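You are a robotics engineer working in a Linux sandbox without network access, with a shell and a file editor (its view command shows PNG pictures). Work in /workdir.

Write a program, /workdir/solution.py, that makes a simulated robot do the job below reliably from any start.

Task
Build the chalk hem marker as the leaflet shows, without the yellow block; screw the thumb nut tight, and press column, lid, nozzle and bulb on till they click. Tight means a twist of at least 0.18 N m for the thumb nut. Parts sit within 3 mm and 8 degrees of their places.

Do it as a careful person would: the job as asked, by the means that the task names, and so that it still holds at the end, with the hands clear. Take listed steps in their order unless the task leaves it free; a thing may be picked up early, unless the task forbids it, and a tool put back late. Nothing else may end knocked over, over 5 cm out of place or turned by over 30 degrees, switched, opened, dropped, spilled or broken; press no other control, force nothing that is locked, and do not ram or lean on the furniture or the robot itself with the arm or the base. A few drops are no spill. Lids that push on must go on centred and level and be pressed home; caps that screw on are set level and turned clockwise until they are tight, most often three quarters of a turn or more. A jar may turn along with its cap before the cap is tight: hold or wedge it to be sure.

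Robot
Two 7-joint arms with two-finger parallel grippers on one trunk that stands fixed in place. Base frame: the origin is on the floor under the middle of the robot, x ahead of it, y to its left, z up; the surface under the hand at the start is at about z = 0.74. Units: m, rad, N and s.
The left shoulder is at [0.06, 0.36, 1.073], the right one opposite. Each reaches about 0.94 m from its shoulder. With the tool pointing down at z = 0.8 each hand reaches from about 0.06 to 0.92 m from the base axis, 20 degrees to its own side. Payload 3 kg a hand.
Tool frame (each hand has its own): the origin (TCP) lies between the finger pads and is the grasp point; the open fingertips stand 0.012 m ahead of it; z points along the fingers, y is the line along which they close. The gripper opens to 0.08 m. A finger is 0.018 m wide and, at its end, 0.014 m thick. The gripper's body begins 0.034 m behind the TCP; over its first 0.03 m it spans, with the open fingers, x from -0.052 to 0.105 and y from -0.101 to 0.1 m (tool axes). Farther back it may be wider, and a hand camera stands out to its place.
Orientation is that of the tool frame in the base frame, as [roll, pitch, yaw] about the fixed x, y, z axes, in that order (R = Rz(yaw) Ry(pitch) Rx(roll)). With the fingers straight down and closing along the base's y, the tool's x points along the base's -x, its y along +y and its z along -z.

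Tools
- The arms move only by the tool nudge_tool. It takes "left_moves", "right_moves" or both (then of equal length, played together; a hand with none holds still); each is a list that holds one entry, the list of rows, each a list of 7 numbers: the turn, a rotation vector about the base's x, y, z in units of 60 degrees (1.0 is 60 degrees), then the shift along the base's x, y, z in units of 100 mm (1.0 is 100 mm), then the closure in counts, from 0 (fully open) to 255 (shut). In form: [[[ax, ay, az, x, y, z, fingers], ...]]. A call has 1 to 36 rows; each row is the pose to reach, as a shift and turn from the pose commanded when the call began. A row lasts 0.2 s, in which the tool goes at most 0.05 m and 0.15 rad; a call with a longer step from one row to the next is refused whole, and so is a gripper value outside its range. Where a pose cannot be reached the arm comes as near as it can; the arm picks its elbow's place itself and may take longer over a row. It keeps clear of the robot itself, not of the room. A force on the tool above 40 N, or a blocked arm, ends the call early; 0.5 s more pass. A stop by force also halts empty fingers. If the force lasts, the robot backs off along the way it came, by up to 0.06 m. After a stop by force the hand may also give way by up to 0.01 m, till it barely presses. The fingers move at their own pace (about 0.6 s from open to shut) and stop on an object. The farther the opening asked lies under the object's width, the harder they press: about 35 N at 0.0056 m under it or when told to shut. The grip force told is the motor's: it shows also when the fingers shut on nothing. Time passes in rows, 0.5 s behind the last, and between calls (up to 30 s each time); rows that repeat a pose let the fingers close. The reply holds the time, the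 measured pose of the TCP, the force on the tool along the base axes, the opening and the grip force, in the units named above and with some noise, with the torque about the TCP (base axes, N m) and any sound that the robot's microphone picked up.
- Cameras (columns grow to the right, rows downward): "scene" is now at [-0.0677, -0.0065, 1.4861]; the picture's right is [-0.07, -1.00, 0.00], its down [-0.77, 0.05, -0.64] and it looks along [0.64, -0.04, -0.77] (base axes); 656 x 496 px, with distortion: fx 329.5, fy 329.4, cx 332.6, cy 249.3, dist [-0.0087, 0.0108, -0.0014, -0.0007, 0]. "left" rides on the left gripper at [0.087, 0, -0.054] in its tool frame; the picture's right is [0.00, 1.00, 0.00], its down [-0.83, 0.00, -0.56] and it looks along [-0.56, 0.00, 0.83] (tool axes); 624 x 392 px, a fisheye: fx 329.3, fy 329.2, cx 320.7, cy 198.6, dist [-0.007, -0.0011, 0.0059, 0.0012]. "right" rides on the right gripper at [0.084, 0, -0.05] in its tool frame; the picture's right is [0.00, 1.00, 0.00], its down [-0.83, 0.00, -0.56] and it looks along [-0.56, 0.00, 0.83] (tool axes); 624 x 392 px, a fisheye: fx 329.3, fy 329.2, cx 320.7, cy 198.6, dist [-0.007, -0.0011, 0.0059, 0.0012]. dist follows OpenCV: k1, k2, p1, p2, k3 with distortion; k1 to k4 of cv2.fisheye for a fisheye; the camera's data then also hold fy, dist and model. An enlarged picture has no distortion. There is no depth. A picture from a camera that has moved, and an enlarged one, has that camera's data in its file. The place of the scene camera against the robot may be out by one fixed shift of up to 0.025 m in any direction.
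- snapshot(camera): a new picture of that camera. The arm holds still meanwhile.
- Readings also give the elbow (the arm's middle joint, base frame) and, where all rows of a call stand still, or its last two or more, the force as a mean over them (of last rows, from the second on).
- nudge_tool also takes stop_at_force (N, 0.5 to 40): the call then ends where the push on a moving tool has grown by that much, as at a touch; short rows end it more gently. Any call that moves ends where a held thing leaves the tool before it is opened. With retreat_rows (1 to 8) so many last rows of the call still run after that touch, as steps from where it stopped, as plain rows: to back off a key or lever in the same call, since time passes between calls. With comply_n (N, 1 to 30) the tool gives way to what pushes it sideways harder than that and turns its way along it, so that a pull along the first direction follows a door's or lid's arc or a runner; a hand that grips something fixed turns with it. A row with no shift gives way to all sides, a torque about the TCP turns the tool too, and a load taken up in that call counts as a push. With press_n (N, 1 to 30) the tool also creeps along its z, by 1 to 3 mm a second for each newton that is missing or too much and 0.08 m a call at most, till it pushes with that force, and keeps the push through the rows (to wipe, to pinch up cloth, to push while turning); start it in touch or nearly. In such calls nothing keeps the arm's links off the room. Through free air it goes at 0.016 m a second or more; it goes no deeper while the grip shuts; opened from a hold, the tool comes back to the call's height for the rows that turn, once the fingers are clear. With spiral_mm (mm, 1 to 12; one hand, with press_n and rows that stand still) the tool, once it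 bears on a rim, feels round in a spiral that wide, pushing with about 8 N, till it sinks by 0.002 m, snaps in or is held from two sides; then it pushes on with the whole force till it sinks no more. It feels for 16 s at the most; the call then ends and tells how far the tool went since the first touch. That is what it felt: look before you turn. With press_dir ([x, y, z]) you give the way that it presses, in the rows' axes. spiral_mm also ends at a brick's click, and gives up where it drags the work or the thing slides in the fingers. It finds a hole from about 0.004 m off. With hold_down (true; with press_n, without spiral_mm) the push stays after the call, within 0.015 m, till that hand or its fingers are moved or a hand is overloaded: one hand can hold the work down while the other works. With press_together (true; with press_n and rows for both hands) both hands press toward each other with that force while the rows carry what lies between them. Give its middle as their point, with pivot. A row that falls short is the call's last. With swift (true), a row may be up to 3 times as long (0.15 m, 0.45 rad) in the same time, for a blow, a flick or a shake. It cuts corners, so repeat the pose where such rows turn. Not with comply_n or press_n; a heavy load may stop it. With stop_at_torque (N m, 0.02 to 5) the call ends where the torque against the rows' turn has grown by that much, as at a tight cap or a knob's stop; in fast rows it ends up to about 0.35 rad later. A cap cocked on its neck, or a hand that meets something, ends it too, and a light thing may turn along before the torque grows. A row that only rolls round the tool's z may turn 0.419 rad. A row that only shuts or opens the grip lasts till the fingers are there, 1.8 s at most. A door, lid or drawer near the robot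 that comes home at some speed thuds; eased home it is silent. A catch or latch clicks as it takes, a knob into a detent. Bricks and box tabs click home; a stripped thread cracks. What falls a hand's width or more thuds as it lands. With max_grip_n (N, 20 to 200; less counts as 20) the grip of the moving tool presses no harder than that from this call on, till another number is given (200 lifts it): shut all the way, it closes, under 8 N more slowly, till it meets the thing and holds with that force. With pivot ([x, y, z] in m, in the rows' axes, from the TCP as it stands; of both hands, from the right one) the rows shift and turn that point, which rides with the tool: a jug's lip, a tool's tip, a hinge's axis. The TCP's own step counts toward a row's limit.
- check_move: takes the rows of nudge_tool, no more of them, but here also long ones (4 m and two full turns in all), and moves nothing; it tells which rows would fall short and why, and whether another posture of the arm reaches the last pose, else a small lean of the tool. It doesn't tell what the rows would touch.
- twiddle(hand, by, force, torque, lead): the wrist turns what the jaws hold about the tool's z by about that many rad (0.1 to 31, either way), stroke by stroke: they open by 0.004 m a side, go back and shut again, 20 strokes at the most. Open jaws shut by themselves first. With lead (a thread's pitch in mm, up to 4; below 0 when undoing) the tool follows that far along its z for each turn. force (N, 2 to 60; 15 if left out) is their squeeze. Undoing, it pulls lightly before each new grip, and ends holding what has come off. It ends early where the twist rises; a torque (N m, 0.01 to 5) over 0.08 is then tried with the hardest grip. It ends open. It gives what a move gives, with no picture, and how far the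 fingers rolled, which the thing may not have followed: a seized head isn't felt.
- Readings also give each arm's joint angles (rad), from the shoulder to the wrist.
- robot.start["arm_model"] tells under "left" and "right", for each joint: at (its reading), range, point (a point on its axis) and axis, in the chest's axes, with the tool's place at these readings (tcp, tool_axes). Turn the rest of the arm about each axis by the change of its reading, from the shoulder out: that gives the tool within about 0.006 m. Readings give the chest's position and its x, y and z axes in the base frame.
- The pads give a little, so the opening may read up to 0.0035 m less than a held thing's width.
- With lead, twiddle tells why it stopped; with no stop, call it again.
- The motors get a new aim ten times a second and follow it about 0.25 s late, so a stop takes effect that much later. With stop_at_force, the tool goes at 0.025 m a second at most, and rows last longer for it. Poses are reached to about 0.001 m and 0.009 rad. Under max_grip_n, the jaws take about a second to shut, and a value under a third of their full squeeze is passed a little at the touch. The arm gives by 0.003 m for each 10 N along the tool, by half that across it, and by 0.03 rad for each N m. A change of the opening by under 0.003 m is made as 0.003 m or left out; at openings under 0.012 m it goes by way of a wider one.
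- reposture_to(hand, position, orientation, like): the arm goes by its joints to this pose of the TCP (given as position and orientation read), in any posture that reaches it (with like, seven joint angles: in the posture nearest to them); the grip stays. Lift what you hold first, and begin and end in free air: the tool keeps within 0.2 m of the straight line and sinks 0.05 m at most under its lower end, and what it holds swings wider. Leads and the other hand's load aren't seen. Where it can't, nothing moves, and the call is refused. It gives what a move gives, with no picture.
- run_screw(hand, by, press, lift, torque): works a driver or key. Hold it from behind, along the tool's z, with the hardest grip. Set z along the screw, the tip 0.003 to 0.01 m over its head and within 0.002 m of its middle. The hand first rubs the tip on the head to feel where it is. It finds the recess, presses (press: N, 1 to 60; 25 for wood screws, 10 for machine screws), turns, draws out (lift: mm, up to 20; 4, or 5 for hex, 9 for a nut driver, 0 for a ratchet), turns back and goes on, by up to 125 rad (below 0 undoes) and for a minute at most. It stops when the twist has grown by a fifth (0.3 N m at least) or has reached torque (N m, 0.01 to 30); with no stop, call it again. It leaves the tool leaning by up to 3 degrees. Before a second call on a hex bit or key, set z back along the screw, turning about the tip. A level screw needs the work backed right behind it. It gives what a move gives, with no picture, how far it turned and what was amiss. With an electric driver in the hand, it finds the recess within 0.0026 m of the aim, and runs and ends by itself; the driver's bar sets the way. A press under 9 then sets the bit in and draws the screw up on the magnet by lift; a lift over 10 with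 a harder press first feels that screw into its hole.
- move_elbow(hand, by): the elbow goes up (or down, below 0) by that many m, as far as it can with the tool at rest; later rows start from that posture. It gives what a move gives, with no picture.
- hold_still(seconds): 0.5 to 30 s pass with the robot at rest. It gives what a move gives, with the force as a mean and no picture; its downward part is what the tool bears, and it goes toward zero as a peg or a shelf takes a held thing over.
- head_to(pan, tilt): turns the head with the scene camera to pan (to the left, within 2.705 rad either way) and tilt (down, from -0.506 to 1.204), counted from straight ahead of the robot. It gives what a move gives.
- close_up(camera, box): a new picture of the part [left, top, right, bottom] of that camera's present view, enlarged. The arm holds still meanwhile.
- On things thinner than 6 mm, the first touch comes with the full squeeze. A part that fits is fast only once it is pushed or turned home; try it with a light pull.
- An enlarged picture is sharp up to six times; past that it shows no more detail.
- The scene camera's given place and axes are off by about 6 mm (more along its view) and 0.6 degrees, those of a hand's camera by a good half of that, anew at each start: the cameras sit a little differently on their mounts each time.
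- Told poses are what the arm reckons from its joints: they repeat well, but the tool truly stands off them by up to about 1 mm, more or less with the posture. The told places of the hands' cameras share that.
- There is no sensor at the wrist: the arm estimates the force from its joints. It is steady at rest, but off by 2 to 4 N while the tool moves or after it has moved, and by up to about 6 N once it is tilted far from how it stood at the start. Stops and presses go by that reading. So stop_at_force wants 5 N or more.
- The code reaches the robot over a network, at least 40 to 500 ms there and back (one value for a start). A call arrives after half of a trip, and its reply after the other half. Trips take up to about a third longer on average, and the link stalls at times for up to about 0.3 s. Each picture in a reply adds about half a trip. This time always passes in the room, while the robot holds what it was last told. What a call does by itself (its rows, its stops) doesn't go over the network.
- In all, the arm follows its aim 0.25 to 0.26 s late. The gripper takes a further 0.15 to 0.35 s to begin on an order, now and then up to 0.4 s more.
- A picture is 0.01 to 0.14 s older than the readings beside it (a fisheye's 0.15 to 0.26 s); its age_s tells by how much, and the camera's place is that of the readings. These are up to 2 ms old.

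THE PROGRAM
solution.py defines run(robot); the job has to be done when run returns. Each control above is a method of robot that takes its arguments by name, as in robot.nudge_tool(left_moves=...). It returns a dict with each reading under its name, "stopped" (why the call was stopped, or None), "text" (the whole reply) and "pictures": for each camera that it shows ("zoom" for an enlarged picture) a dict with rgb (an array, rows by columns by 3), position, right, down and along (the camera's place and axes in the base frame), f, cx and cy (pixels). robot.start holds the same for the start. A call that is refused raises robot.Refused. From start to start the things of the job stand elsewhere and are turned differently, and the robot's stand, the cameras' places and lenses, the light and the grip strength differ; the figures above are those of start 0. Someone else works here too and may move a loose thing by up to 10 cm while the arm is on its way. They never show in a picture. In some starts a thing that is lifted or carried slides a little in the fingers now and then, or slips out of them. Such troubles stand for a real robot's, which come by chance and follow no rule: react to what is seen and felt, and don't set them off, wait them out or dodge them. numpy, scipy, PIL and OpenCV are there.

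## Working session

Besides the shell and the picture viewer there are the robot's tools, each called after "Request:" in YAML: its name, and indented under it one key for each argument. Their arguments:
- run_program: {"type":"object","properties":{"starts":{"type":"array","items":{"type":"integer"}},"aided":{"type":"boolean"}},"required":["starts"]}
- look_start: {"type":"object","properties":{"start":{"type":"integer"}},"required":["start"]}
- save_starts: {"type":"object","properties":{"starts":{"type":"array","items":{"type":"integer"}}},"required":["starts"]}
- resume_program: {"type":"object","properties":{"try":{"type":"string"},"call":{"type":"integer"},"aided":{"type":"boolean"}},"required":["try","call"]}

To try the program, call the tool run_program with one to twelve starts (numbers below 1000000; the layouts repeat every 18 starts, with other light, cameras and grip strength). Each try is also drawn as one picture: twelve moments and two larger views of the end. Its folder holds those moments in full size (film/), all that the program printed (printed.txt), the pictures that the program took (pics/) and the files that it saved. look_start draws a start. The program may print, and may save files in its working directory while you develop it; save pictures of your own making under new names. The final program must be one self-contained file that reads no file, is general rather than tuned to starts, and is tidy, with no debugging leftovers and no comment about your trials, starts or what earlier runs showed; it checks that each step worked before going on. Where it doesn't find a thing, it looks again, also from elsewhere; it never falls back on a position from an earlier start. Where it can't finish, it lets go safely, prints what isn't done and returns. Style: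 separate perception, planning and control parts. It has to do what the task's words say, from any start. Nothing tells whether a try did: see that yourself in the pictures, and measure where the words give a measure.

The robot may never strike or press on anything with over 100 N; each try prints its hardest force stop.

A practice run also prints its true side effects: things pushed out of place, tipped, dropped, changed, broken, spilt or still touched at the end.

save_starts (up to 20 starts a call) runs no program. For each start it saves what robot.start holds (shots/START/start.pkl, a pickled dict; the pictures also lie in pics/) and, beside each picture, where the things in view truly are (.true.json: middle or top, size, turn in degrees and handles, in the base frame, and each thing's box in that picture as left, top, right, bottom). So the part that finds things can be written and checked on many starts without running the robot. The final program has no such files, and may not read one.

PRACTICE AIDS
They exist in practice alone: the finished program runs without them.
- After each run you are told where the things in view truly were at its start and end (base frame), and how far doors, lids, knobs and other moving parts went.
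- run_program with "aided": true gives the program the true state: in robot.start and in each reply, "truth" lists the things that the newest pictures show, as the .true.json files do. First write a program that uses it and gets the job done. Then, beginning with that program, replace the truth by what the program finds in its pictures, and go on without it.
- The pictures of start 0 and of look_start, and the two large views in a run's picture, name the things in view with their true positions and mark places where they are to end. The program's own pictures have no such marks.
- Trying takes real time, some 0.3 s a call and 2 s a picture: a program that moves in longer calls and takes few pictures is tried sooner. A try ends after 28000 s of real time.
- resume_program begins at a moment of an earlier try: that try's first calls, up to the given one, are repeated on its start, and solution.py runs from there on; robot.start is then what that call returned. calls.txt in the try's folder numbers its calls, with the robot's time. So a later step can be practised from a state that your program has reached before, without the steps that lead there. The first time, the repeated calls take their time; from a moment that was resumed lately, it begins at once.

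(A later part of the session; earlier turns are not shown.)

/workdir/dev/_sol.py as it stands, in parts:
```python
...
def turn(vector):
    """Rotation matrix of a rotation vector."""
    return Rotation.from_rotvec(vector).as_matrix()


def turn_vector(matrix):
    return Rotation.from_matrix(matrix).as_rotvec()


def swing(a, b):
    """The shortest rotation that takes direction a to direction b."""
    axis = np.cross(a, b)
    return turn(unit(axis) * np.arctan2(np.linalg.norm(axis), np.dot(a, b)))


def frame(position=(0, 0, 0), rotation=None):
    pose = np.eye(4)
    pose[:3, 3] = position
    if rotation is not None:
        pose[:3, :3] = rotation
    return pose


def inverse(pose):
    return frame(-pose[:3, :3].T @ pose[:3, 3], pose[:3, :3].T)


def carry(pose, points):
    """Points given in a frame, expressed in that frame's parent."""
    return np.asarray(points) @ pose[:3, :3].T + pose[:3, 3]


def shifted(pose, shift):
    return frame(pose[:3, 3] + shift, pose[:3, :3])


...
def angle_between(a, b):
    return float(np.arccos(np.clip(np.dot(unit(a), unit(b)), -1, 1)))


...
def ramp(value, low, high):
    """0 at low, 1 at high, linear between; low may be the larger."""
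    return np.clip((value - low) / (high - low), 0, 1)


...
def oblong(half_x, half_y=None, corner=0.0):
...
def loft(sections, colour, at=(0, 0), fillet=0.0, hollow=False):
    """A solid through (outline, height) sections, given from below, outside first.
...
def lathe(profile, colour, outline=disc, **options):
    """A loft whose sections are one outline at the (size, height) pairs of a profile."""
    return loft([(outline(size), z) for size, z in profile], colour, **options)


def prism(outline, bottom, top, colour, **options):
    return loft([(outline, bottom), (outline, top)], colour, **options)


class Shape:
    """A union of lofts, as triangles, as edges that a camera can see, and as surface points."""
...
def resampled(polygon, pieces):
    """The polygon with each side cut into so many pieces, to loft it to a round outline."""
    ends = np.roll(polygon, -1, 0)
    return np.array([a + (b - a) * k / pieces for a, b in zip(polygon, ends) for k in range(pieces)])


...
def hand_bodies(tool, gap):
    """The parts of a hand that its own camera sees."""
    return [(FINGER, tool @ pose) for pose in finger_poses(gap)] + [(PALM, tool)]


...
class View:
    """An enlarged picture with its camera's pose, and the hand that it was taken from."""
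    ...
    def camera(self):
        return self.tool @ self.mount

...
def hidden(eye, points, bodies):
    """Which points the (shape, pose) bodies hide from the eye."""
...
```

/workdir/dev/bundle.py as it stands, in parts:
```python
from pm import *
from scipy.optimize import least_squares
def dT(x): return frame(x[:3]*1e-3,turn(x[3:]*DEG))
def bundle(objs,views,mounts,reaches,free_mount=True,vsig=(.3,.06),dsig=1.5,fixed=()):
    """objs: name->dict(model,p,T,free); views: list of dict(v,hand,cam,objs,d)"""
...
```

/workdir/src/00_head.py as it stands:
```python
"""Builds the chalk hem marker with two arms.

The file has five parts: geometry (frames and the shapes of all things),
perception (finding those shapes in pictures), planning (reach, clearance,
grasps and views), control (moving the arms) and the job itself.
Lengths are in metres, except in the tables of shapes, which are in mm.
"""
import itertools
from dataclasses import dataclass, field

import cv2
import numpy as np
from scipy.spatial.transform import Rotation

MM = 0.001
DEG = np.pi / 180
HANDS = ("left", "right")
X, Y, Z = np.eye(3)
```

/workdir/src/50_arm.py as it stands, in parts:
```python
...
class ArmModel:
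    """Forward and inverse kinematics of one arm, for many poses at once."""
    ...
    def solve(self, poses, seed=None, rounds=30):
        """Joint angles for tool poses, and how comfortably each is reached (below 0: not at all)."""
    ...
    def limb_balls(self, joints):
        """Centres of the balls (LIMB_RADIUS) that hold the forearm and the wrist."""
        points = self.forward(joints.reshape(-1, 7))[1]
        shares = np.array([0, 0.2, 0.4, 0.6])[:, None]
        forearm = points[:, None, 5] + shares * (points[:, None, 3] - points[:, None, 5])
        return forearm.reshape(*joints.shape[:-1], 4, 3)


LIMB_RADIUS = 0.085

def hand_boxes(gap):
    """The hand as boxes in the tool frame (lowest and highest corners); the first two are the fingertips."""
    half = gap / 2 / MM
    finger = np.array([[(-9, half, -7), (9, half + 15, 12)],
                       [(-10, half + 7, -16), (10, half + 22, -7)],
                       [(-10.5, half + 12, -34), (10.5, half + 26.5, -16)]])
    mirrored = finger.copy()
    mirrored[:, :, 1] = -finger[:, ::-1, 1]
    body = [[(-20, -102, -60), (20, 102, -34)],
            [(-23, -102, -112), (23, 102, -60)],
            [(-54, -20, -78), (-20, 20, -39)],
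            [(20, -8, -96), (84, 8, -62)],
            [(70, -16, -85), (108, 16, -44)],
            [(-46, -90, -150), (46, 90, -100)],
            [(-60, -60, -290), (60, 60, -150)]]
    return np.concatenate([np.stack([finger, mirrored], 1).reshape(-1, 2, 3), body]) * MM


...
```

View /workdir/dev/a.png

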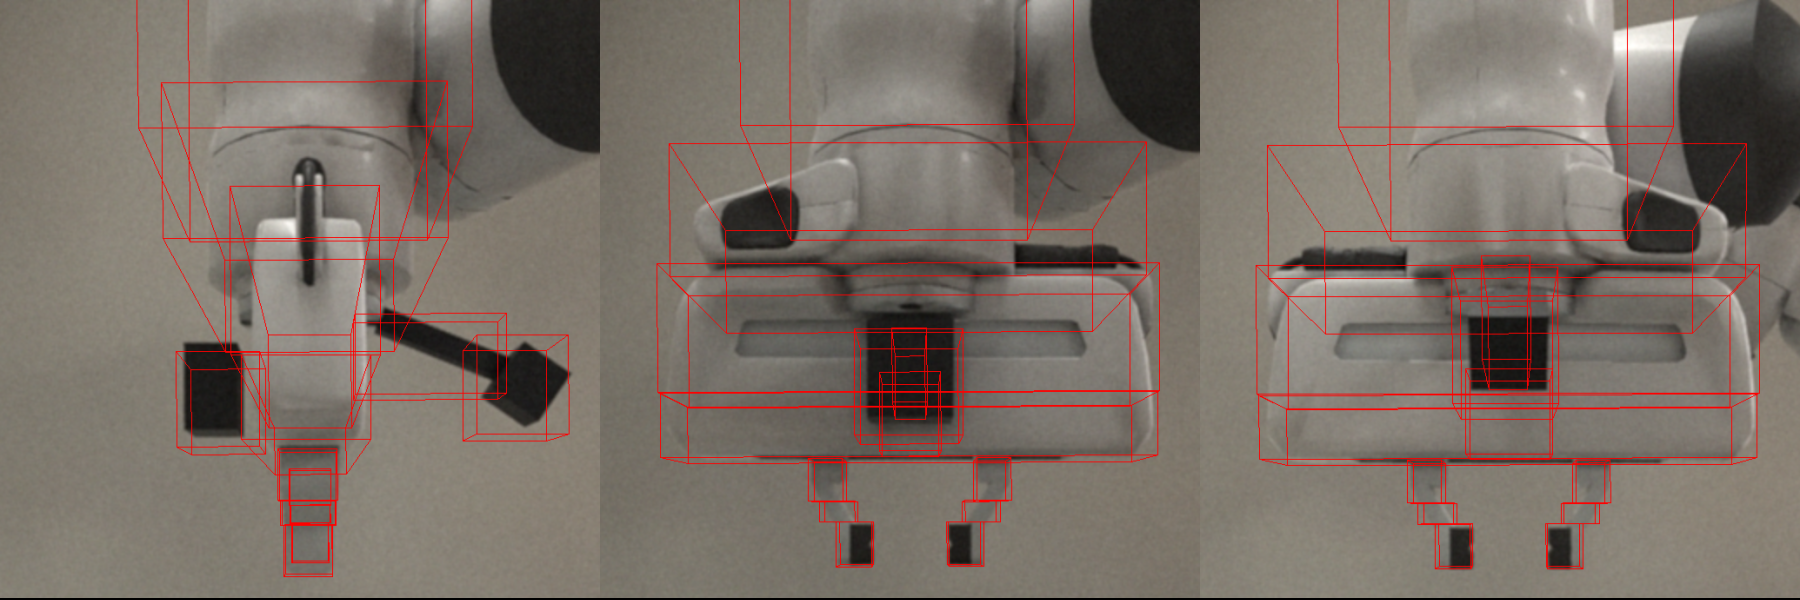

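```bash
cd /workdir; python3 - <<'EOF'
s=open('src/50_arm.py').read()
a=s.index('def hand_boxes(gap):')
s=s[:a]+'''CAMERA_TURN = turn(-34 * DEG * Y)
HAND_BODY = np.array([[(-20, -102, -60), (20, 102, -34)],         # palm
                      [(-30, -102, -112), (30, 102, -60)],
                      [(-52, -18, -78), (-20, 18, -39)],          # box beside the palm
                      [(20, -8, -104), (56, 8, -78)],             # camera stalk
                      [(56, -8, -90), (86, 8, -62)],
                      [(-46, -90, -150), (46, 90, -100)],         # flange and wrist
                      [(-55, -55, -290), (55, 55, -150)]]) * MM
CAMERA_BOX = np.array([[(-13, -15, -28), (13, 15, 0)]]) * MM      # along the camera's axes, from its lens
CAMERA_PLACE = frame((0.085, 0, -0.052), CAMERA_TURN)


def finger_boxes(gap):
    """The fingers as boxes in the tool frame (lowest and highest corners); the first two are the tips."""
    half = gap / 2 / MM
    finger = np.array([[(-9, half, -7), (9, half + 14.5, 12)],
                       [(-10, half + 7, -16), (10, half + 22, -7)],
                       [(-10.5, half + 12, -34), (10.5, half + 26.5, -16)]])
    mirrored = finger.copy()
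    mirrored[:, :, 1] = -finger[:, ::-1, 1]
    return np.stack([finger, mirrored], 1).reshape(-1, 2, 3) * MM


def box_distances(boxes, points):
    """For each box, its distance to the nearest of the points (0 if one is inside)."""
    if not len(points):
        return np.full(len(boxes), 1.0)
    boxes, points = boxes.astype(np.float32), points.astype(np.float32)
    outside = np.maximum(np.maximum(boxes[:, None, 0] - points, points - boxes[:, None, 1]), 0)
    return np.sqrt(np.einsum("bpk,bpk->bp", outside, outside).min(1))


def box_corners(boxes):
    picks = np.array(list(itertools.product((0, 1), repeat=3)))
    return boxes[:, picks, np.arange(3)]


class Obstacles:
    """The surfaces that a hand must keep clear of."""

    def __init__(self, world, without=(), extra=()):
        self.world = world
        bodies = world.bodies(without) + list(extra)
        clouds = [carry(pose, shape.points) for shape, pose in bodies] + [carry(world.board, BOARD_RIM)]
        self.points = np.concatenate(clouds)
        self.tree = cKDTree(self.points)

    def _distances(self, boxes, pose, points):
        corners = carry(pose, box_corners(boxes))
        above = (corners[..., 2] - self.world.floor(corners)).min(1)
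        local = carry(inverse(pose), points)
        near = np.all((local > boxes[:, 0].min(0) - 0.04) & (local < boxes[:, 1].max(0) + 0.04), 1)
        return np.minimum(np.minimum(above, 0.04), box_distances(boxes, local[near]))

    def room(self, tool, gap, cargo=None):
        """Clearances, up to 4 cm: of the fingers, of the rest of the hand, and of a (shape, hold) cargo."""
        points = self.points[np.linalg.norm(self.points - carry(tool, (0, 0, -0.06)), axis=1) < 0.3]
        fingers = self._distances(finger_boxes(gap), tool, points).min()
        body = min(self._distances(HAND_BODY, tool, points).min(),
                   self._distances(CAMERA_BOX, tool @ CAMERA_PLACE, points).min())
        if cargo is None:
            return fingers, body, 0.04
        shape, hold = cargo
        box = np.array([[shape.corners.min(0), shape.corners.max(0)]])
        return fingers, body, self._distances(box, tool @ hold, points).min()

    def limb_room(self, model, joints):
        """Clearance of the forearm, for each row of joint angles."""
        balls = model.limb_balls(joints)
        nearest = self.tree.query(balls, distance_upper_bound=0.2)[0]
        return np.minimum(nearest, balls[..., 2] - self.world.floor(balls)).min(-1) - LIMB_RADIUS


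'''
open('src/50_arm.py','w').write(s)
s=open('src/00_head.py').read()
s=s.replace('from scipy.spatial.transform','from scipy.optimize import least_squares\nfrom scipy.spatial import cKDTree\nfrom scipy.spatial.transform')
open('src/00_head.py','w').write(s)
EOF
cat > src/27_world.py <<'EOF'
# The work board: origin in the middle of its top, x across it (away from the robot), y along it.
BOARD_HALF = np.array([0.16, 0.40])
BOARD_THICKNESS = 0.009
BOARD_TOP = 0.749
BOARD = Shape(prism(oblong(*BOARD_HALF / MM), -BOARD_THICKNESS / MM, 0, "any"), spacing=50 * MM)
BOARD_RIM = np.c_[resampled(oblong(*BOARD_HALF), 200), np.zeros(800)]
SHAPES["rests"] = Shape(prism(oblong(31, 12), 0, 12, "wood", at=(90, -280)),
                        lathe([(3, 0), (3, 9)], "wood", at=(90, -170)))

# The leaflet leans back on its stand: origin under the middle of its lower edge, x away from the robot.
LEAFLET_LEAN = 27 * DEG
LEAFLET_SHEET = frame((0, 0, 0), turn(LEAFLET_LEAN * Y))
SHAPES["leaflet"] = Shape(loft([(oblong(96, 210) + (96, 0), 0), (oblong(3, 210) + (138, 0), 265)], "any"),
                          spacing=8 * MM)


class World:
    """What is known of the table: the board's pose, and the poses of the things that were found."""

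    def __init__(self, board):
        self.board = board
        self.poses = {"rests": board}

    def bodies(self, without=()):
        return [(SHAPES[name], pose) for name, pose in self.poses.items() if name not in without]

    def middle(self, name):
        return carry(self.poses[name], SHAPES[name].middle)

    def off_board(self, points):
        """How far points lie outside the board's outline (below 0: inside)."""
        return (np.abs(carry(inverse(self.board), points)[..., :2]) - BOARD_HALF).max(-1)

    def floor(self, points):
        """Height of the board, or of the table beside it, under points."""
        return self.board[2, 3] - BOARD_THICKNESS * (self.off_board(points) > 0)

    def rested(self, shape, pose):
        """The pose raised or lowered till the shape just touches the board or the table."""
        points = carry(pose, np.r_[shape.corners, shape.points[::3]])
        return shifted(pose, (self.floor(points) - points[:, 2]).max() * Z)

    def move(self, motion):
        self.board = motion @ self.board
        self.poses = {name: motion @ pose for name, pose in self.poses.items()}


EOF
cat > src/55_route.py <<'EOF'
# =============================================================================
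# Planning: routes and viewpoints
# =============================================================================

DOWN = np.diag([-1.0, 1.0, -1.0])     # the tool pointing down, its camera toward the robot
ROW_SHIFT, ROW_TURN = 0.045, 0.14     # the longest steps of a row


def between(start, goal, shares, roll=None):
    """Poses on the straight way from start to goal; roll is the turn about the tool's z on the way."""
    lean = turn_vector(swing(start[:3, 2], goal[:3, 2]))
    if roll is None:
        roll = short_roll(start, goal)
    return [frame(start[:3, 3] + s * (goal[:3, 3] - start[:3, 3]), turn(s * lean) @ start[:3, :3] @ turn(s * roll * Z))
            for s in shares]


def short_roll(start, goal):
    rest = (swing(start[:3, 2], goal[:3, 2]) @ start[:3, :3]).T @ goal[:3, :3]
    return np.arctan2(rest[1, 0], rest[0, 0])


def straight(start, goal, step=ROW_SHIFT, roll=None):
    """Rows from start to goal; long ways begin and end at half speed."""
    roll = short_roll(start, goal) if roll is None else roll
    angle = np.hypot(angle_between(start[:3, 2], goal[:3, 2]), roll)
    rows = int(np.ceil(max(np.linalg.norm(goal[:3, 3] - start[:3, 3]) / step, angle / ROW_TURN, 1e-6)))
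    shares = np.arange(1, rows + 1) / rows
    if rows > 1 and step > 0.02:
        shares = np.r_[shares - 0.5 / rows, 1.0]
    return between(start, goal, shares, roll)


def plan_route(model, joints, start, goal, obstacles, gap, cargo=None):
    """Rows that take the tool up, across and down to the goal clear of everything, or None."""
    end_joints = model.solve(goal)[0][0]
    wanted = model.roll_sign * (end_joints[6] - joints[6])
    inward = np.r_[model.shoulder[:2] + (0.42, 0), 0]
    ends = min(min(obstacles.room(pose, gap, cargo)) for pose in (start, goal))
    for rise, detour in itertools.product((0, 0.03, 0.06, 0.1, 0.14, 0.2, 0.26), (0, 0.4)):
        height = max(start[2, 3], goal[2, 3]) + rise
        first, last = (shifted(pose, (height - pose[2, 3]) * Z) for pose in (start, goal))
        roll = short_roll(start, goal)
        drift = np.arctan2(*(goal[:2, 3] - model.shoulder[:2])[::-1]) \
            - np.arctan2(*(start[:2, 3] - model.shoulder[:2])[::-1])
        roll += 2 * np.pi * np.round((wanted - drift - roll) / (2 * np.pi))
        across = straight(first, last, roll=roll)
        bow = detour * (inward - (first[:3, 3] + last[:3, 3]) / 2) * (1, 1, 0)
        if detour:
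            count = len(across) + int(np.pi * np.linalg.norm(bow) / ROW_SHIFT) + 1
            shares = np.arange(1, count + 1) / count
            across = [shifted(pose, np.sin(np.pi * s) * bow) for s, pose in zip(shares, between(first, last, shares, roll))]
        travel = np.linalg.norm((goal - start)[:2, 3]) + 0.1 * angle_between(start[:3, 0], goal[:3, 0])
        margin = min(0.025, max(0.8 * ends, 0.3 * travel))
        if any(min(obstacles.room(pose, gap, cargo)) < margin for pose in [first] + across):
            continue
        up = straight(start, first) if height > start[2, 3] + MM else []
        down = straight(last, goal, 0.03) if height > goal[2, 3] + MM else []
        if any(min(obstacles.room(pose, gap, cargo)) < min(0.7 * ends, 4 * MM) for pose in up + down):
            continue
        solved, comfort = model.solve(across)
        if np.all((comfort > -0.3)) and obstacles.limb_room(model, solved).min() > 0:
            return up + across + down
    return None


def plan_view(model, mount, tool, target, distance, obstacles, bodies, gap, avoid=(), slant=34 * DEG, margin=0.025):
    """A tool pose from which the hand's camera sees the target, or None.

    The view is about slant off the vertical, and comes from another side than the directions to avoid.
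    """
    poses, costs = [], []
    for yaw, pitch, stretch in itertools.product(np.arange(0, 360, 20) * DEG, np.array([-25, -12, 0, 12, 25]) * DEG,
                                                 (1.0, 1.3, 1.7)):
        rotation = turn(yaw * Z) @ turn(pitch * Y) @ DOWN
        along = rotation @ mount[:3, 2]
        pose = frame(target - distance * stretch * along - rotation @ mount[:3, 3], rotation)
        crowding = sum(ramp(angle_between(along, other), 50 * DEG, 0) for other in avoid)
        way = np.linalg.norm(pose[:3, 3] - tool[:3, 3]) + 0.1 * abs(short_roll(tool, pose))
        poses.append(pose)
        costs.append(way + 0.5 * abs(angle_between(along, -Z) - slant) + 0.6 * (stretch - 1) + 1.5 * crowding)
    joints, comfort = model.solve(poses)
    for k in np.argsort(np.array(costs) + 0.3 * ramp(comfort, 0.25, 0)):
        if comfort[k] < 0 or min(obstacles.room(poses[k], gap)) < margin or obstacles.limb_room(model, joints[k]) < 0:
            continue
        if not hidden(carry(poses[k], mount[:3, 3]), target[None], bodies)[0]:
            return poses[k]
    return None


EOF
cat > src/70_control.py <<'EOF'
# =============================================================================
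# Control
# =============================================================================

OPEN = 0.08
CALL_ROWS, CALL_TURN = 36, 2.6


class Trouble(Exception):
    """A step did not go as planned; the message says how."""


def camera_pose(picture):
    axes = np.array([picture["right"], picture["down"], picture["along"]], float).T
    return frame(picture["position"], Rotation.from_matrix(axes).as_matrix())


class Link:
    """The robot, with its latest readings."""

    def __init__(self, robot):
        self.robot, self.readings = robot, robot.start

    def call(self, name, **arguments):
        try:
            reply = getattr(self.robot, name)(**arguments)
        except self.robot.Refused as refusal:
            raise Trouble(f"{name} was refused: {refusal}") from refusal
        if "left_position" in reply:
            self.readings = reply
        return reply


class Camera:
    """Takes enlarged pictures; told is its nominal mount, and mount the calibrated one."""

    def __init__(self, link, name, told):
        self.link, self.name = link, name
        self.lens = link.robot.start["pictures"][name]
        self.told = self.mount = told
        self.grey = np.full(3, 128.0)

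    def pixels(self, local):
        """Where points in the camera's frame fall in its whole picture, near enough to aim by."""
        off_axis = np.linalg.norm(local[:, :2], axis=1, keepdims=True)
        angle = np.arctan2(off_axis, local[:, 2:])
        radius = angle if self.lens.get("model") == "fisheye" else np.tan(np.minimum(angle, 1.4))
        return self.lens["f"] * radius * local[:, :2] / np.maximum(off_axis, 1e-9) + (self.lens["cx"], self.lens["cy"])

    def picture(self, carrier, points, border=8):
        """A View that shows the points; carrier is the pose of what the camera rides on."""
        size = np.array(self.lens["rgb"].shape[1::-1])
        pixels = np.clip(self.pixels(carry(inverse(carrier @ self.mount), points)), 0, size)
        half = np.maximum(np.ptp(pixels, axis=0) / 2 + border, size.max() / 13)
        middle = np.clip((pixels.min(0) + pixels.max(0)) / 2, 20, size - 20)
        box = np.r_[np.maximum(middle - half, 0), np.minimum(middle + half, size)]
        picture = self.link.call("close_up", camera=self.name, box=[int(round(v)) for v in box])["pictures"]["zoom"]
        return View(picture, camera_pose(picture) @ inverse(self.told), self.mount, self.grey)


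class Arm:
    """One arm with its hand and the hand's camera."""

    def __init__(self, link, hand):
        self.link, self.hand = link, hand
        start = link.robot.start
        self.model = ArmModel(start["arm_model"][hand], np.array(start["chest position"]))
        self.camera = Camera(link, hand, inverse(self.tool) @ camera_pose(start["pictures"][hand]))
        self.aim = self.tool        # the pose last commanded
        self.opening = self.gap     # the opening last commanded

    def reading(self, name):
        return self.link.readings[f"{self.hand}_{name}"]

    @property
    def tool(self):
        return frame(self.reading("position"), Rotation.from_euler("xyz", self.reading("orientation")).as_matrix())

    @property
    def gap(self):
        return self.reading("finger_gap")

    @property
    def joints(self):
        return np.array(self.reading("joint angles"))

    def rows(self, poses):
        closure = int(round(255 * (1 - np.clip(self.opening / OPEN, 0, 1))))
        return [[*(turn_vector(pose[:3, :3] @ self.aim[:3, :3].T) / (60 * DEG)).round(5).tolist(),
                 *((pose[:3, 3] - self.aim[:3, 3]) / 0.1).round(5).tolist(), closure] for pose in poses]

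    def follow(self, poses, settle=0, **options):
        """Runs through the poses, then rests for settle rows; gives the last reply."""
        poses = list(poses) + [poses[-1]] * settle
        while poses:
            turns = [np.linalg.norm(turn_vector(pose[:3, :3] @ self.aim[:3, :3].T)) for pose in poses[:CALL_ROWS]]
            count = next((k for k, angle in enumerate(turns) if angle > CALL_TURN), len(turns))
            batch, poses = poses[:count], poses[count:]
            reply = self.link.call("nudge_tool", **{f"{self.hand}_moves": [self.rows(batch)]}, **options)
            self.aim = batch[-1]
            if reply["stopped"] or "press_n" in options or self.strayed():
                self.aim = self.tool
                break
        return reply

    def strayed(self):
        tool = self.tool
        return (np.linalg.norm(tool[:3, 3] - self.aim[:3, 3]) > 0.012
                or np.linalg.norm(turn_vector(tool[:3, :3] @ self.aim[:3, :3].T)) > 0.07)

    def set_fingers(self, opening, **options):
        self.opening = opening
        return self.follow([self.aim], settle=1, **options)

    def picture(self, points, border=8):
        view = self.camera.picture(self.tool, points, border)
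        view.hand_bodies = hand_bodies(view.tool, self.gap)
        return view


EOF
cat > dev/tail.py <<'EOF'


# ---- development only ----
import pickle as _pickle, time as _time, traceback as _tb
class _Recorder:
    def __init__(s, robot):
        s._r=robot; s.start=robot.start; s.Refused=robot.Refused; s.log=[]; s.t0=_time.time()
    def __getattr__(s,name):
        f=getattr(s._r,name)
        def g(**k):
            try: r=f(**k)
            except s.Refused as e:
                s.log.append((name,k,str(e))); raise
            q=dict(r); q['pictures']={c:{a:b for a,b in p.items() if a!='rgb'} for c,p in r.get('pictures',{}).items()}
            s.log.append((name,k,q)); return r
        return g
_run=run
def run(robot):
    rec=_Recorder(robot)
    globals()['REC']=rec
    try: _run(rec)
    finally:
        _pickle.dump((robot.start,rec.log),open('log.pkl','wb'))
        print('real %.0f s, cpu %.0f s'%(_time.time()-rec.t0,_time.process_time()))
EOF
cat > build.sh <<'EOF'
#!/bin/bash
# build.sh [extra files...] -> solution.py  (no args: final)
cd /workdir; cat src/*.py "$@" > solution.py; python3 -c "import ast;ast.parse(open('solution.py').read())"
EOF
chmod +x build.sh
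cat > dev/x_gather.py <<'EOF'
NAMES={'hem marker base':'base','blue gauge block':'blue block','red gauge block':'red block','yellow gauge block':'yellow block','marker carriage':'carriage','top sleeve':'sleeve','chalk jar':'jar','chalk sieve':'sieve','feed pipe':'pipe','scale column':'column','thumb nut':'nut','jar lid':'lid','fan nozzle':'nozzle','puffer bulb':'bulb'}
def truth_world(truth):
    t={o['name']:o for o in truth}
    b=t['hem marker work board']
    w=World(frame([*b['centre'][:2],BOARD_TOP],turn((b['yaw']+90)*DEG*Z)))
    for n,o in t.items():
        if n in NAMES:
            R=turn(o['yaw']*DEG*Z); sh=SHAPES[NAMES[n]]
            w.poses[NAMES[n]]=frame(o['centre']-R@sh.middle,R)
    o=t.get('hem marker leaflet')
    if o:
        R=turn((o['yaw']+90)*DEG*Z); w.poses['leaflet']=frame(np.r_[o['centre'][:2],0.74]-R@[0.096,0,0],R)
    return w
def go(arm,w,goal,cargo=None,without=()):
    rows=plan_route(arm.model,arm.joints,arm.aim,goal,Obstacles(w,without),arm.gap,cargo)
    r=arm.follow(rows,settle=5)
    e=arm.tool[:3,3]-goal[:3,3]
    if r['stopped'] or np.linalg.norm(e)>0.001: print('go',arm.hand,len(rows),r['stopped'],np.round(e*1e3,1),arm.joints)
def run(robot):
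    link=Link(robot); arms={h:Arm(link,h) for h in HANDS}
    w=truth_world(robot.start['truth'])
    park={h:frame((0.36,s*0.48,1.08),DOWN) for h,s in zip(HANDS,(1,-1))}
    for h in HANDS: go(arms[h],w,park[h])
    scene=Camera(link,'scene',camera_pose(robot.start['pictures']['scene']))
    scene.picture(np.eye(4),carry(w.board,[[x,y,z] for x,z in ((-.25,0),(.5,.28)) for y in (-.5,.5)]))
    for x in (-.12,.12):
        for y in (.33,0,-.33):
            scene.picture(np.eye(4),carry(w.board,[[x+a,y+b,0] for a in (-.15,.15) for b in (-.17,.17)]),2)
    for h in HANDS:
        a=arms[h]; avoid=[]
        for k,(d,sl) in enumerate(((.3,34),(.2,20),(.2,50))):
            p=plan_view(a.model,a.camera.mount,a.tool,w.middle('base'),d,Obstacles(w),w.bodies(['base']),OPEN,avoid,sl*DEG)
            go(a,w,p); avoid.append(p[:3,:3]@a.camera.mount[:3,2])
            if k==1: a.picture(carry(a.tool,[[x,y,z] for x in (-.012,.012) for y in (-.056,.056) for z in (-.01,.014)]))
            a.picture(carry(w.poses['base'],SHAPES['base'].corners),14)
        go(a,w,park[h])
EOF
./build.sh dev/x_gather.py dev/tail.py
```

```text
(no output)
```

Request:
run_program:
  starts: [0,3,7]
  aided: true

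```text
start 0: the program ran to its end; ended at 53 s after 26 calls; force stops 0; side effects: none; picture: runs/006_start0/film.png
truly, at the start (base frame, m): hem marker base middle [0.588, -0.028, 0.763], turned -90.0 degrees; blue gauge block middle [0.426, 0.265, 0.763], turned -176.0 degrees; red gauge block middle [0.635, 0.377, 0.754], turned -15.0 degrees; marker carriage middle [0.436, -0.014, 0.764], turned -43.0 degrees; top sleeve middle [0.685, 0.12, 0.76], turned -51.0 degrees; chalk jar middle [0.408, -0.127, 0.77], turned -161.0 degrees; chalk sieve middle [0.588, -0.304, 0.755], turned -50.0 degrees; feed pipe middle [0.403, -0.281, 0.759], turned 5.0 degrees; scale column middle [0.638, 0.122, 0.811], turned -90.0 degrees; thumb nut middle [0.523, 0.216, 0.754], turned 164.0 degrees; jar lid middle [0.422, -0.385, 0.756], turned 82.0 degrees; fan nozzle middle [0.672, -0.379, 0.76], turned 112.0 degrees; puffer bulb middle [0.693, -0.125, 0.766], turned 142.0 degrees; yellow gauge block middle [0.638, 0.212, 0.759], turned -80.0 degrees; hem marker work board middle [0.548, -0.028, 0.75], turned -90.0 degrees; hem marker leaflet middle [0.853, 0.059, 0.873], turned -85.0 degrees
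truly, at the end (base frame, m): hem marker base middle [0.588, -0.028, 0.763], turned -90.0 degrees; blue gauge block middle [0.426, 0.265, 0.763], turned -176.0 degrees; red gauge block middle [0.635, 0.377, 0.754], turned -15.0 degrees; marker carriage middle [0.436, -0.014, 0.764], turned -43.0 degrees; top sleeve middle [0.685, 0.12, 0.76], turned -51.0 degrees; chalk jar middle [0.408, -0.127, 0.77], turned -161.0 degrees; chalk sieve middle [0.588, -0.304, 0.755], turned -50.0 degrees; feed pipe middle [0.403, -0.281, 0.759], turned 5.0 degrees; scale column middle [0.638, 0.122, 0.811], turned -90.0 degrees; thumb nut middle [0.523, 0.216, 0.754], turned 164.0 degrees; jar lid middle [0.422, -0.385, 0.756], turned 82.0 degrees; fan nozzle middle [0.672, -0.379, 0.76], turned 112.0 degrees; puffer bulb middle [0.693, -0.125, 0.766], turned 142.0 degrees
real 54 s, cpu 2 s

start 3: the program ran to its end; ended at 62 s after 27 calls; force stops 0; side effects: none; picture: runs/006_start3/film.png
truly, at the start (base frame, m): hem marker base middle [0.533, 0.01, 0.763], turned -90.0 degrees; blue gauge block middle [0.416, 0.26, 0.763], turned -3.0 degrees; red gauge block middle [0.637, 0.242, 0.756], turned -152.0 degrees; marker carriage middle [0.374, 0.009, 0.764], turned -14.0 degrees; top sleeve middle [0.334, 0.127, 0.76], turned -58.0 degrees; chalk jar middle [0.565, -0.176, 0.77], turned 137.0 degrees; chalk sieve middle [0.653, -0.229, 0.755], turned 88.0 degrees; feed pipe middle [0.47, -0.35, 0.759], turned 88.0 degrees; scale column middle [0.583, 0.161, 0.811], turned -90.0 degrees; thumb nut middle [0.327, 0.241, 0.752], turned -46.0 degrees; jar lid middle [0.678, -0.283, 0.747], turned -127.0 degrees; fan nozzle middle [0.367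, -0.322, 0.76], turned 90.0 degrees; puffer bulb middle [0.634, -0.175, 0.766], turned -76.0 degrees; yellow gauge block middle [0.582, 0.251, 0.759], turned -80.0 degrees; hem marker work board middle [0.493, 0.01, 0.75], turned -90.0 degrees; hem marker leaflet middle [0.828, 0.026, 0.873], turned -78.0 degrees
truly, at the end (base frame, m): hem marker base middle [0.533, 0.01, 0.763], turned -90.0 degrees; blue gauge block middle [0.416, 0.26, 0.763], turned -3.0 degrees; red gauge block middle [0.637, 0.242, 0.756], turned -152.0 degrees; marker carriage middle [0.374, 0.009, 0.764], turned -14.0 degrees; top sleeve middle [0.334, 0.127, 0.76], turned -58.0 degrees; chalk jar middle [0.565, -0.176, 0.77], turned 137.0 degrees; chalk sieve middle [0.653, -0.229, 0.755], turned 88.0 degrees; feed pipe middle [0.47, -0.35, 0.759], turned 88.0 degrees; scale column middle [0.583, 0.161, 0.811], turned -90.0 degrees; thumb nut middle [0.327, 0.241, 0.752], turned -46.0 degrees; jar lid middle [0.678, -0.283, 0.747], turned -127.0 degrees; fan nozzle middle [0.367, -0.322, 0.76], turned 90.0 degrees; puffer bulb middle [0.634, -0.175, 0.766], turned -76.0 degrees
real 63 s, cpu 2 s

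start 7: the program ran to its end; ended at 60 s after 26 calls; force stops 0; side effects: none; picture: runs/006_start7/film.png
truly, at the start (base frame, m): hem marker base middle [0.563, 0.028, 0.763], turned 33.0 degrees; blue gauge block middle [0.733, 0.172, 0.763], turned -42.0 degrees; red gauge block middle [0.671, 0.244, 0.756], turned -44.0 degrees; marker carriage middle [0.5, -0.19, 0.764], turned 1.0 degrees; top sleeve middle [0.751, 0.007, 0.76], turned 163.0 degrees; chalk jar middle [0.614, -0.21, 0.77], turned 100.0 degrees; chalk sieve middle [0.745, -0.355, 0.755], turned 114.0 degrees; feed pipe middle [0.462, -0.262, 0.755], turned 98.0 degrees; scale column middle [0.687, 0.106, 0.811], turned -87.0 degrees; thumb nut middle [0.592, 0.222, 0.754], turned 83.0 degrees; jar lid middle [0.501, -0.382, 0.756], turned -25.0 degrees; fan nozzle middle [0.626, -0.353, 0.76], turned 73.0 degrees; puffer bulb middle [0.746, 0.11, 0.766], turned -38.0 degrees; yellow gauge block middle [0.682, 0.196, 0.759], turned -77.0 degrees; hem marker work board middle [0.605, -0.049, 0.75], turned -87.0 degrees; hem marker leaflet middle [0.931, -0.153, 0.873], turned -88.0 degrees
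truly, at the end (base frame, m): hem marker base middle [0.563, 0.028, 0.763], turned 33.0 degrees; blue gauge block middle [0.733, 0.172, 0.763], turned -42.0 degrees; red gauge block middle [0.671, 0.244, 0.756], turned -44.0 degrees; marker carriage middle [0.5, -0.19, 0.764], turned 1.0 degrees; top sleeve middle [0.751, 0.007, 0.76], turned 163.0 degrees; chalk jar middle [0.614, -0.21, 0.77], turned 100.0 degrees; chalk sieve middle [0.745, -0.355, 0.755], turned 114.0 degrees; feed pipe middle [0.462, -0.262, 0.755], turned 98.0 degrees; scale column middle [0.687, 0.106, 0.811], turned -87.0 degrees; thumb nut middle [0.592, 0.222, 0.754], turned 83.0 degrees; jar lid middle [0.501, -0.382, 0.756], turned -25.0 degrees; fan nozzle middle [0.626, -0.353, 0.76], turned 73.0 degrees; puffer bulb middle [0.746, 0.11, 0.766], turned -38.0 degrees
real 59 s, cpu 2 s
```

```bash
df -h /workdir | tail -1; free -g
```

```text
/dev/vda        252G  1.6G   80G   2% /
               total        used        free      shared  buff/cache   available
Mem:               3           0           3           0           0           3
Swap:              0           0           0
```

```bash
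cd /workdir && ls -la . src dev runs && wc -l src/*.py dev/*.py && cat build.sh
```

```text
.:
total 88
drwxr-xr-x  8 agent agent  4096 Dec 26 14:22 .
drwxr-xr-x 22 root  root   4096 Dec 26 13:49 ..
-rwxr-xr-x  1 agent agent   181 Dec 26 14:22 build.sh
drwxr-xr-x  2 agent agent  4096 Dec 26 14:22 dev
drwxr-xr-x  2 agent agent  4096 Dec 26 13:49 pics
drwxr-xr-x  9 agent agent  4096 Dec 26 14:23 runs
drwxr-xr-x 20 agent agent  4096 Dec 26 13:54 shots
-rw-r--r--  1 agent agent 45763 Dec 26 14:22 solution.py
drwxr-xr-x  2 agent agent  4096 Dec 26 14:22 src
drwxr-xr-x  3 agent agent  4096 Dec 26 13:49 start0

dev:
total 14068
drwxr-xr-x 2 agent agent    4096 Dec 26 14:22 .
drwxr-xr-x 8 agent agent    4096 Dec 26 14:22 ..
-rw-r--r-- 1 agent agent   22802 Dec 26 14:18 _sol.py
-rw-r--r-- 1 agent agent 1202537 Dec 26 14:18 a.png
-rw-r--r-- 1 agent agent 1531450 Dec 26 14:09 b.png
-rw-r--r-- 1 agent agent  432603 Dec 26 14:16 b1.pkl
-rw-r--r-- 1 agent agent  466571 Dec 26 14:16 b2.pkl
-rw-r--r-- 1 agent agent    3703 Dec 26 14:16 bundle.py
-rw-r--r-- 1 agent agent 3181278 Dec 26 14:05 c.png
-rw-r--r-- 1 agent agent    2988 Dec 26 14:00 lib0.py
-rw-r--r-- 1 agent agent 2533337 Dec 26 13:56 m0.png
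-rw-r--r-- 1 agent agent 2486281 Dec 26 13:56 m1.png
-rw-r--r-- 1 agent agent 2476358 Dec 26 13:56 m2.png
-rw-r--r-- 1 agent agent     736 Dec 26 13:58 mont.py
-rw-r--r-- 1 agent agent    4277 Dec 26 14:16 pm.py
-rw-r--r-- 1 agent agent    1403 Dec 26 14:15 t1.py
-rw-r--r-- 1 agent agent     853 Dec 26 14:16 t2.py
-rw-r--r-- 1 agent agent    1037 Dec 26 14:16 t3.py
-rw-r--r-- 1 agent agent    1182 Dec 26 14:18 t4.py
-rw-r--r-- 1 agent agent     860 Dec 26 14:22 tail.py
-rw-r--r-- 1 agent agent    1769 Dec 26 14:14 tools.py
-rw-r--r-- 1 agent agent    2249 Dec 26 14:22 x_gather.py

runs:
total 36
drwxr-xr-x 9 agent agent 4096 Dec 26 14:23 .
drwxr-xr-x 8 agent agent 4096 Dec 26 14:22 ..
drwxr-xr-x 4 agent agent 4096 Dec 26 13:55 002_start0
drwxr-xr-x 4 agent agent 4096 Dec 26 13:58 003_start0
drwxr-xr-x 4 agent agent 4096 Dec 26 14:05 004_start0
drwxr-xr-x 4 agent agent 4096 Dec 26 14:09 005_start0
drwxr-xr-x 4 agent agent 4096 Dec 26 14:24 006_start0
drwxr-xr-x 4 agent agent 4096 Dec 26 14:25 006_start3
drwxr-xr-x 4 agent agent 4096 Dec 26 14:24 006_start7

src:
total 68
drwxr-xr-x 2 agent agent  4096 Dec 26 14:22 .
drwxr-xr-x 8 agent agent  4096 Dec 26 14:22 ..
-rw-r--r-- 1 agent agent   623 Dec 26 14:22 00_head.py
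-rw-r--r-- 1 agent agent  1682 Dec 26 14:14 10_frames.py
-rw-r--r-- 1 agent agent  4919 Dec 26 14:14 20_mesh.py
-rw-r--r-- 1 agent agent  3953 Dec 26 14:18 25_parts.py
-rw-r--r-- 1 agent agent  2081 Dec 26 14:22 27_world.py
-rw-r--r-- 1 agent agent 11700 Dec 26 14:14 30_fit.py
-rw-r--r-- 1 agent agent  7764 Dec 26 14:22 50_arm.py
-rw-r--r-- 1 agent agent  4912 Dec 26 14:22 55_route.py
-rw-r--r-- 1 agent agent  5020 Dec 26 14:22 70_control.py
   22 src/00_head.py
   62 src/10_frames.py
  100 src/20_mesh.py
   68 src/25_parts.py
   47 src/27_world.py
  237 src/30_fit.py
  145 src/50_arm.py
   90 src/55_route.py
  120 src/70_control.py
  487 dev/_sol.py
   61 dev/bundle.py
   63 dev/lib0.py
   15 dev/mont.py
   51 dev/pm.py
   23 dev/t1.py
   14 dev/t2.py
   16 dev/t3.py
   25 dev/t4.py
   24 dev/tail.py
   31 dev/tools.py
   36 dev/x_gather.py
 1737 total
#!/bin/bash
# build.sh [extra files...] -> solution.py  (no args: final)
cd /workdir; cat src/*.py "$@" > solution.py; python3 -c "import ast;ast.parse(open('solution.py').read())"
```

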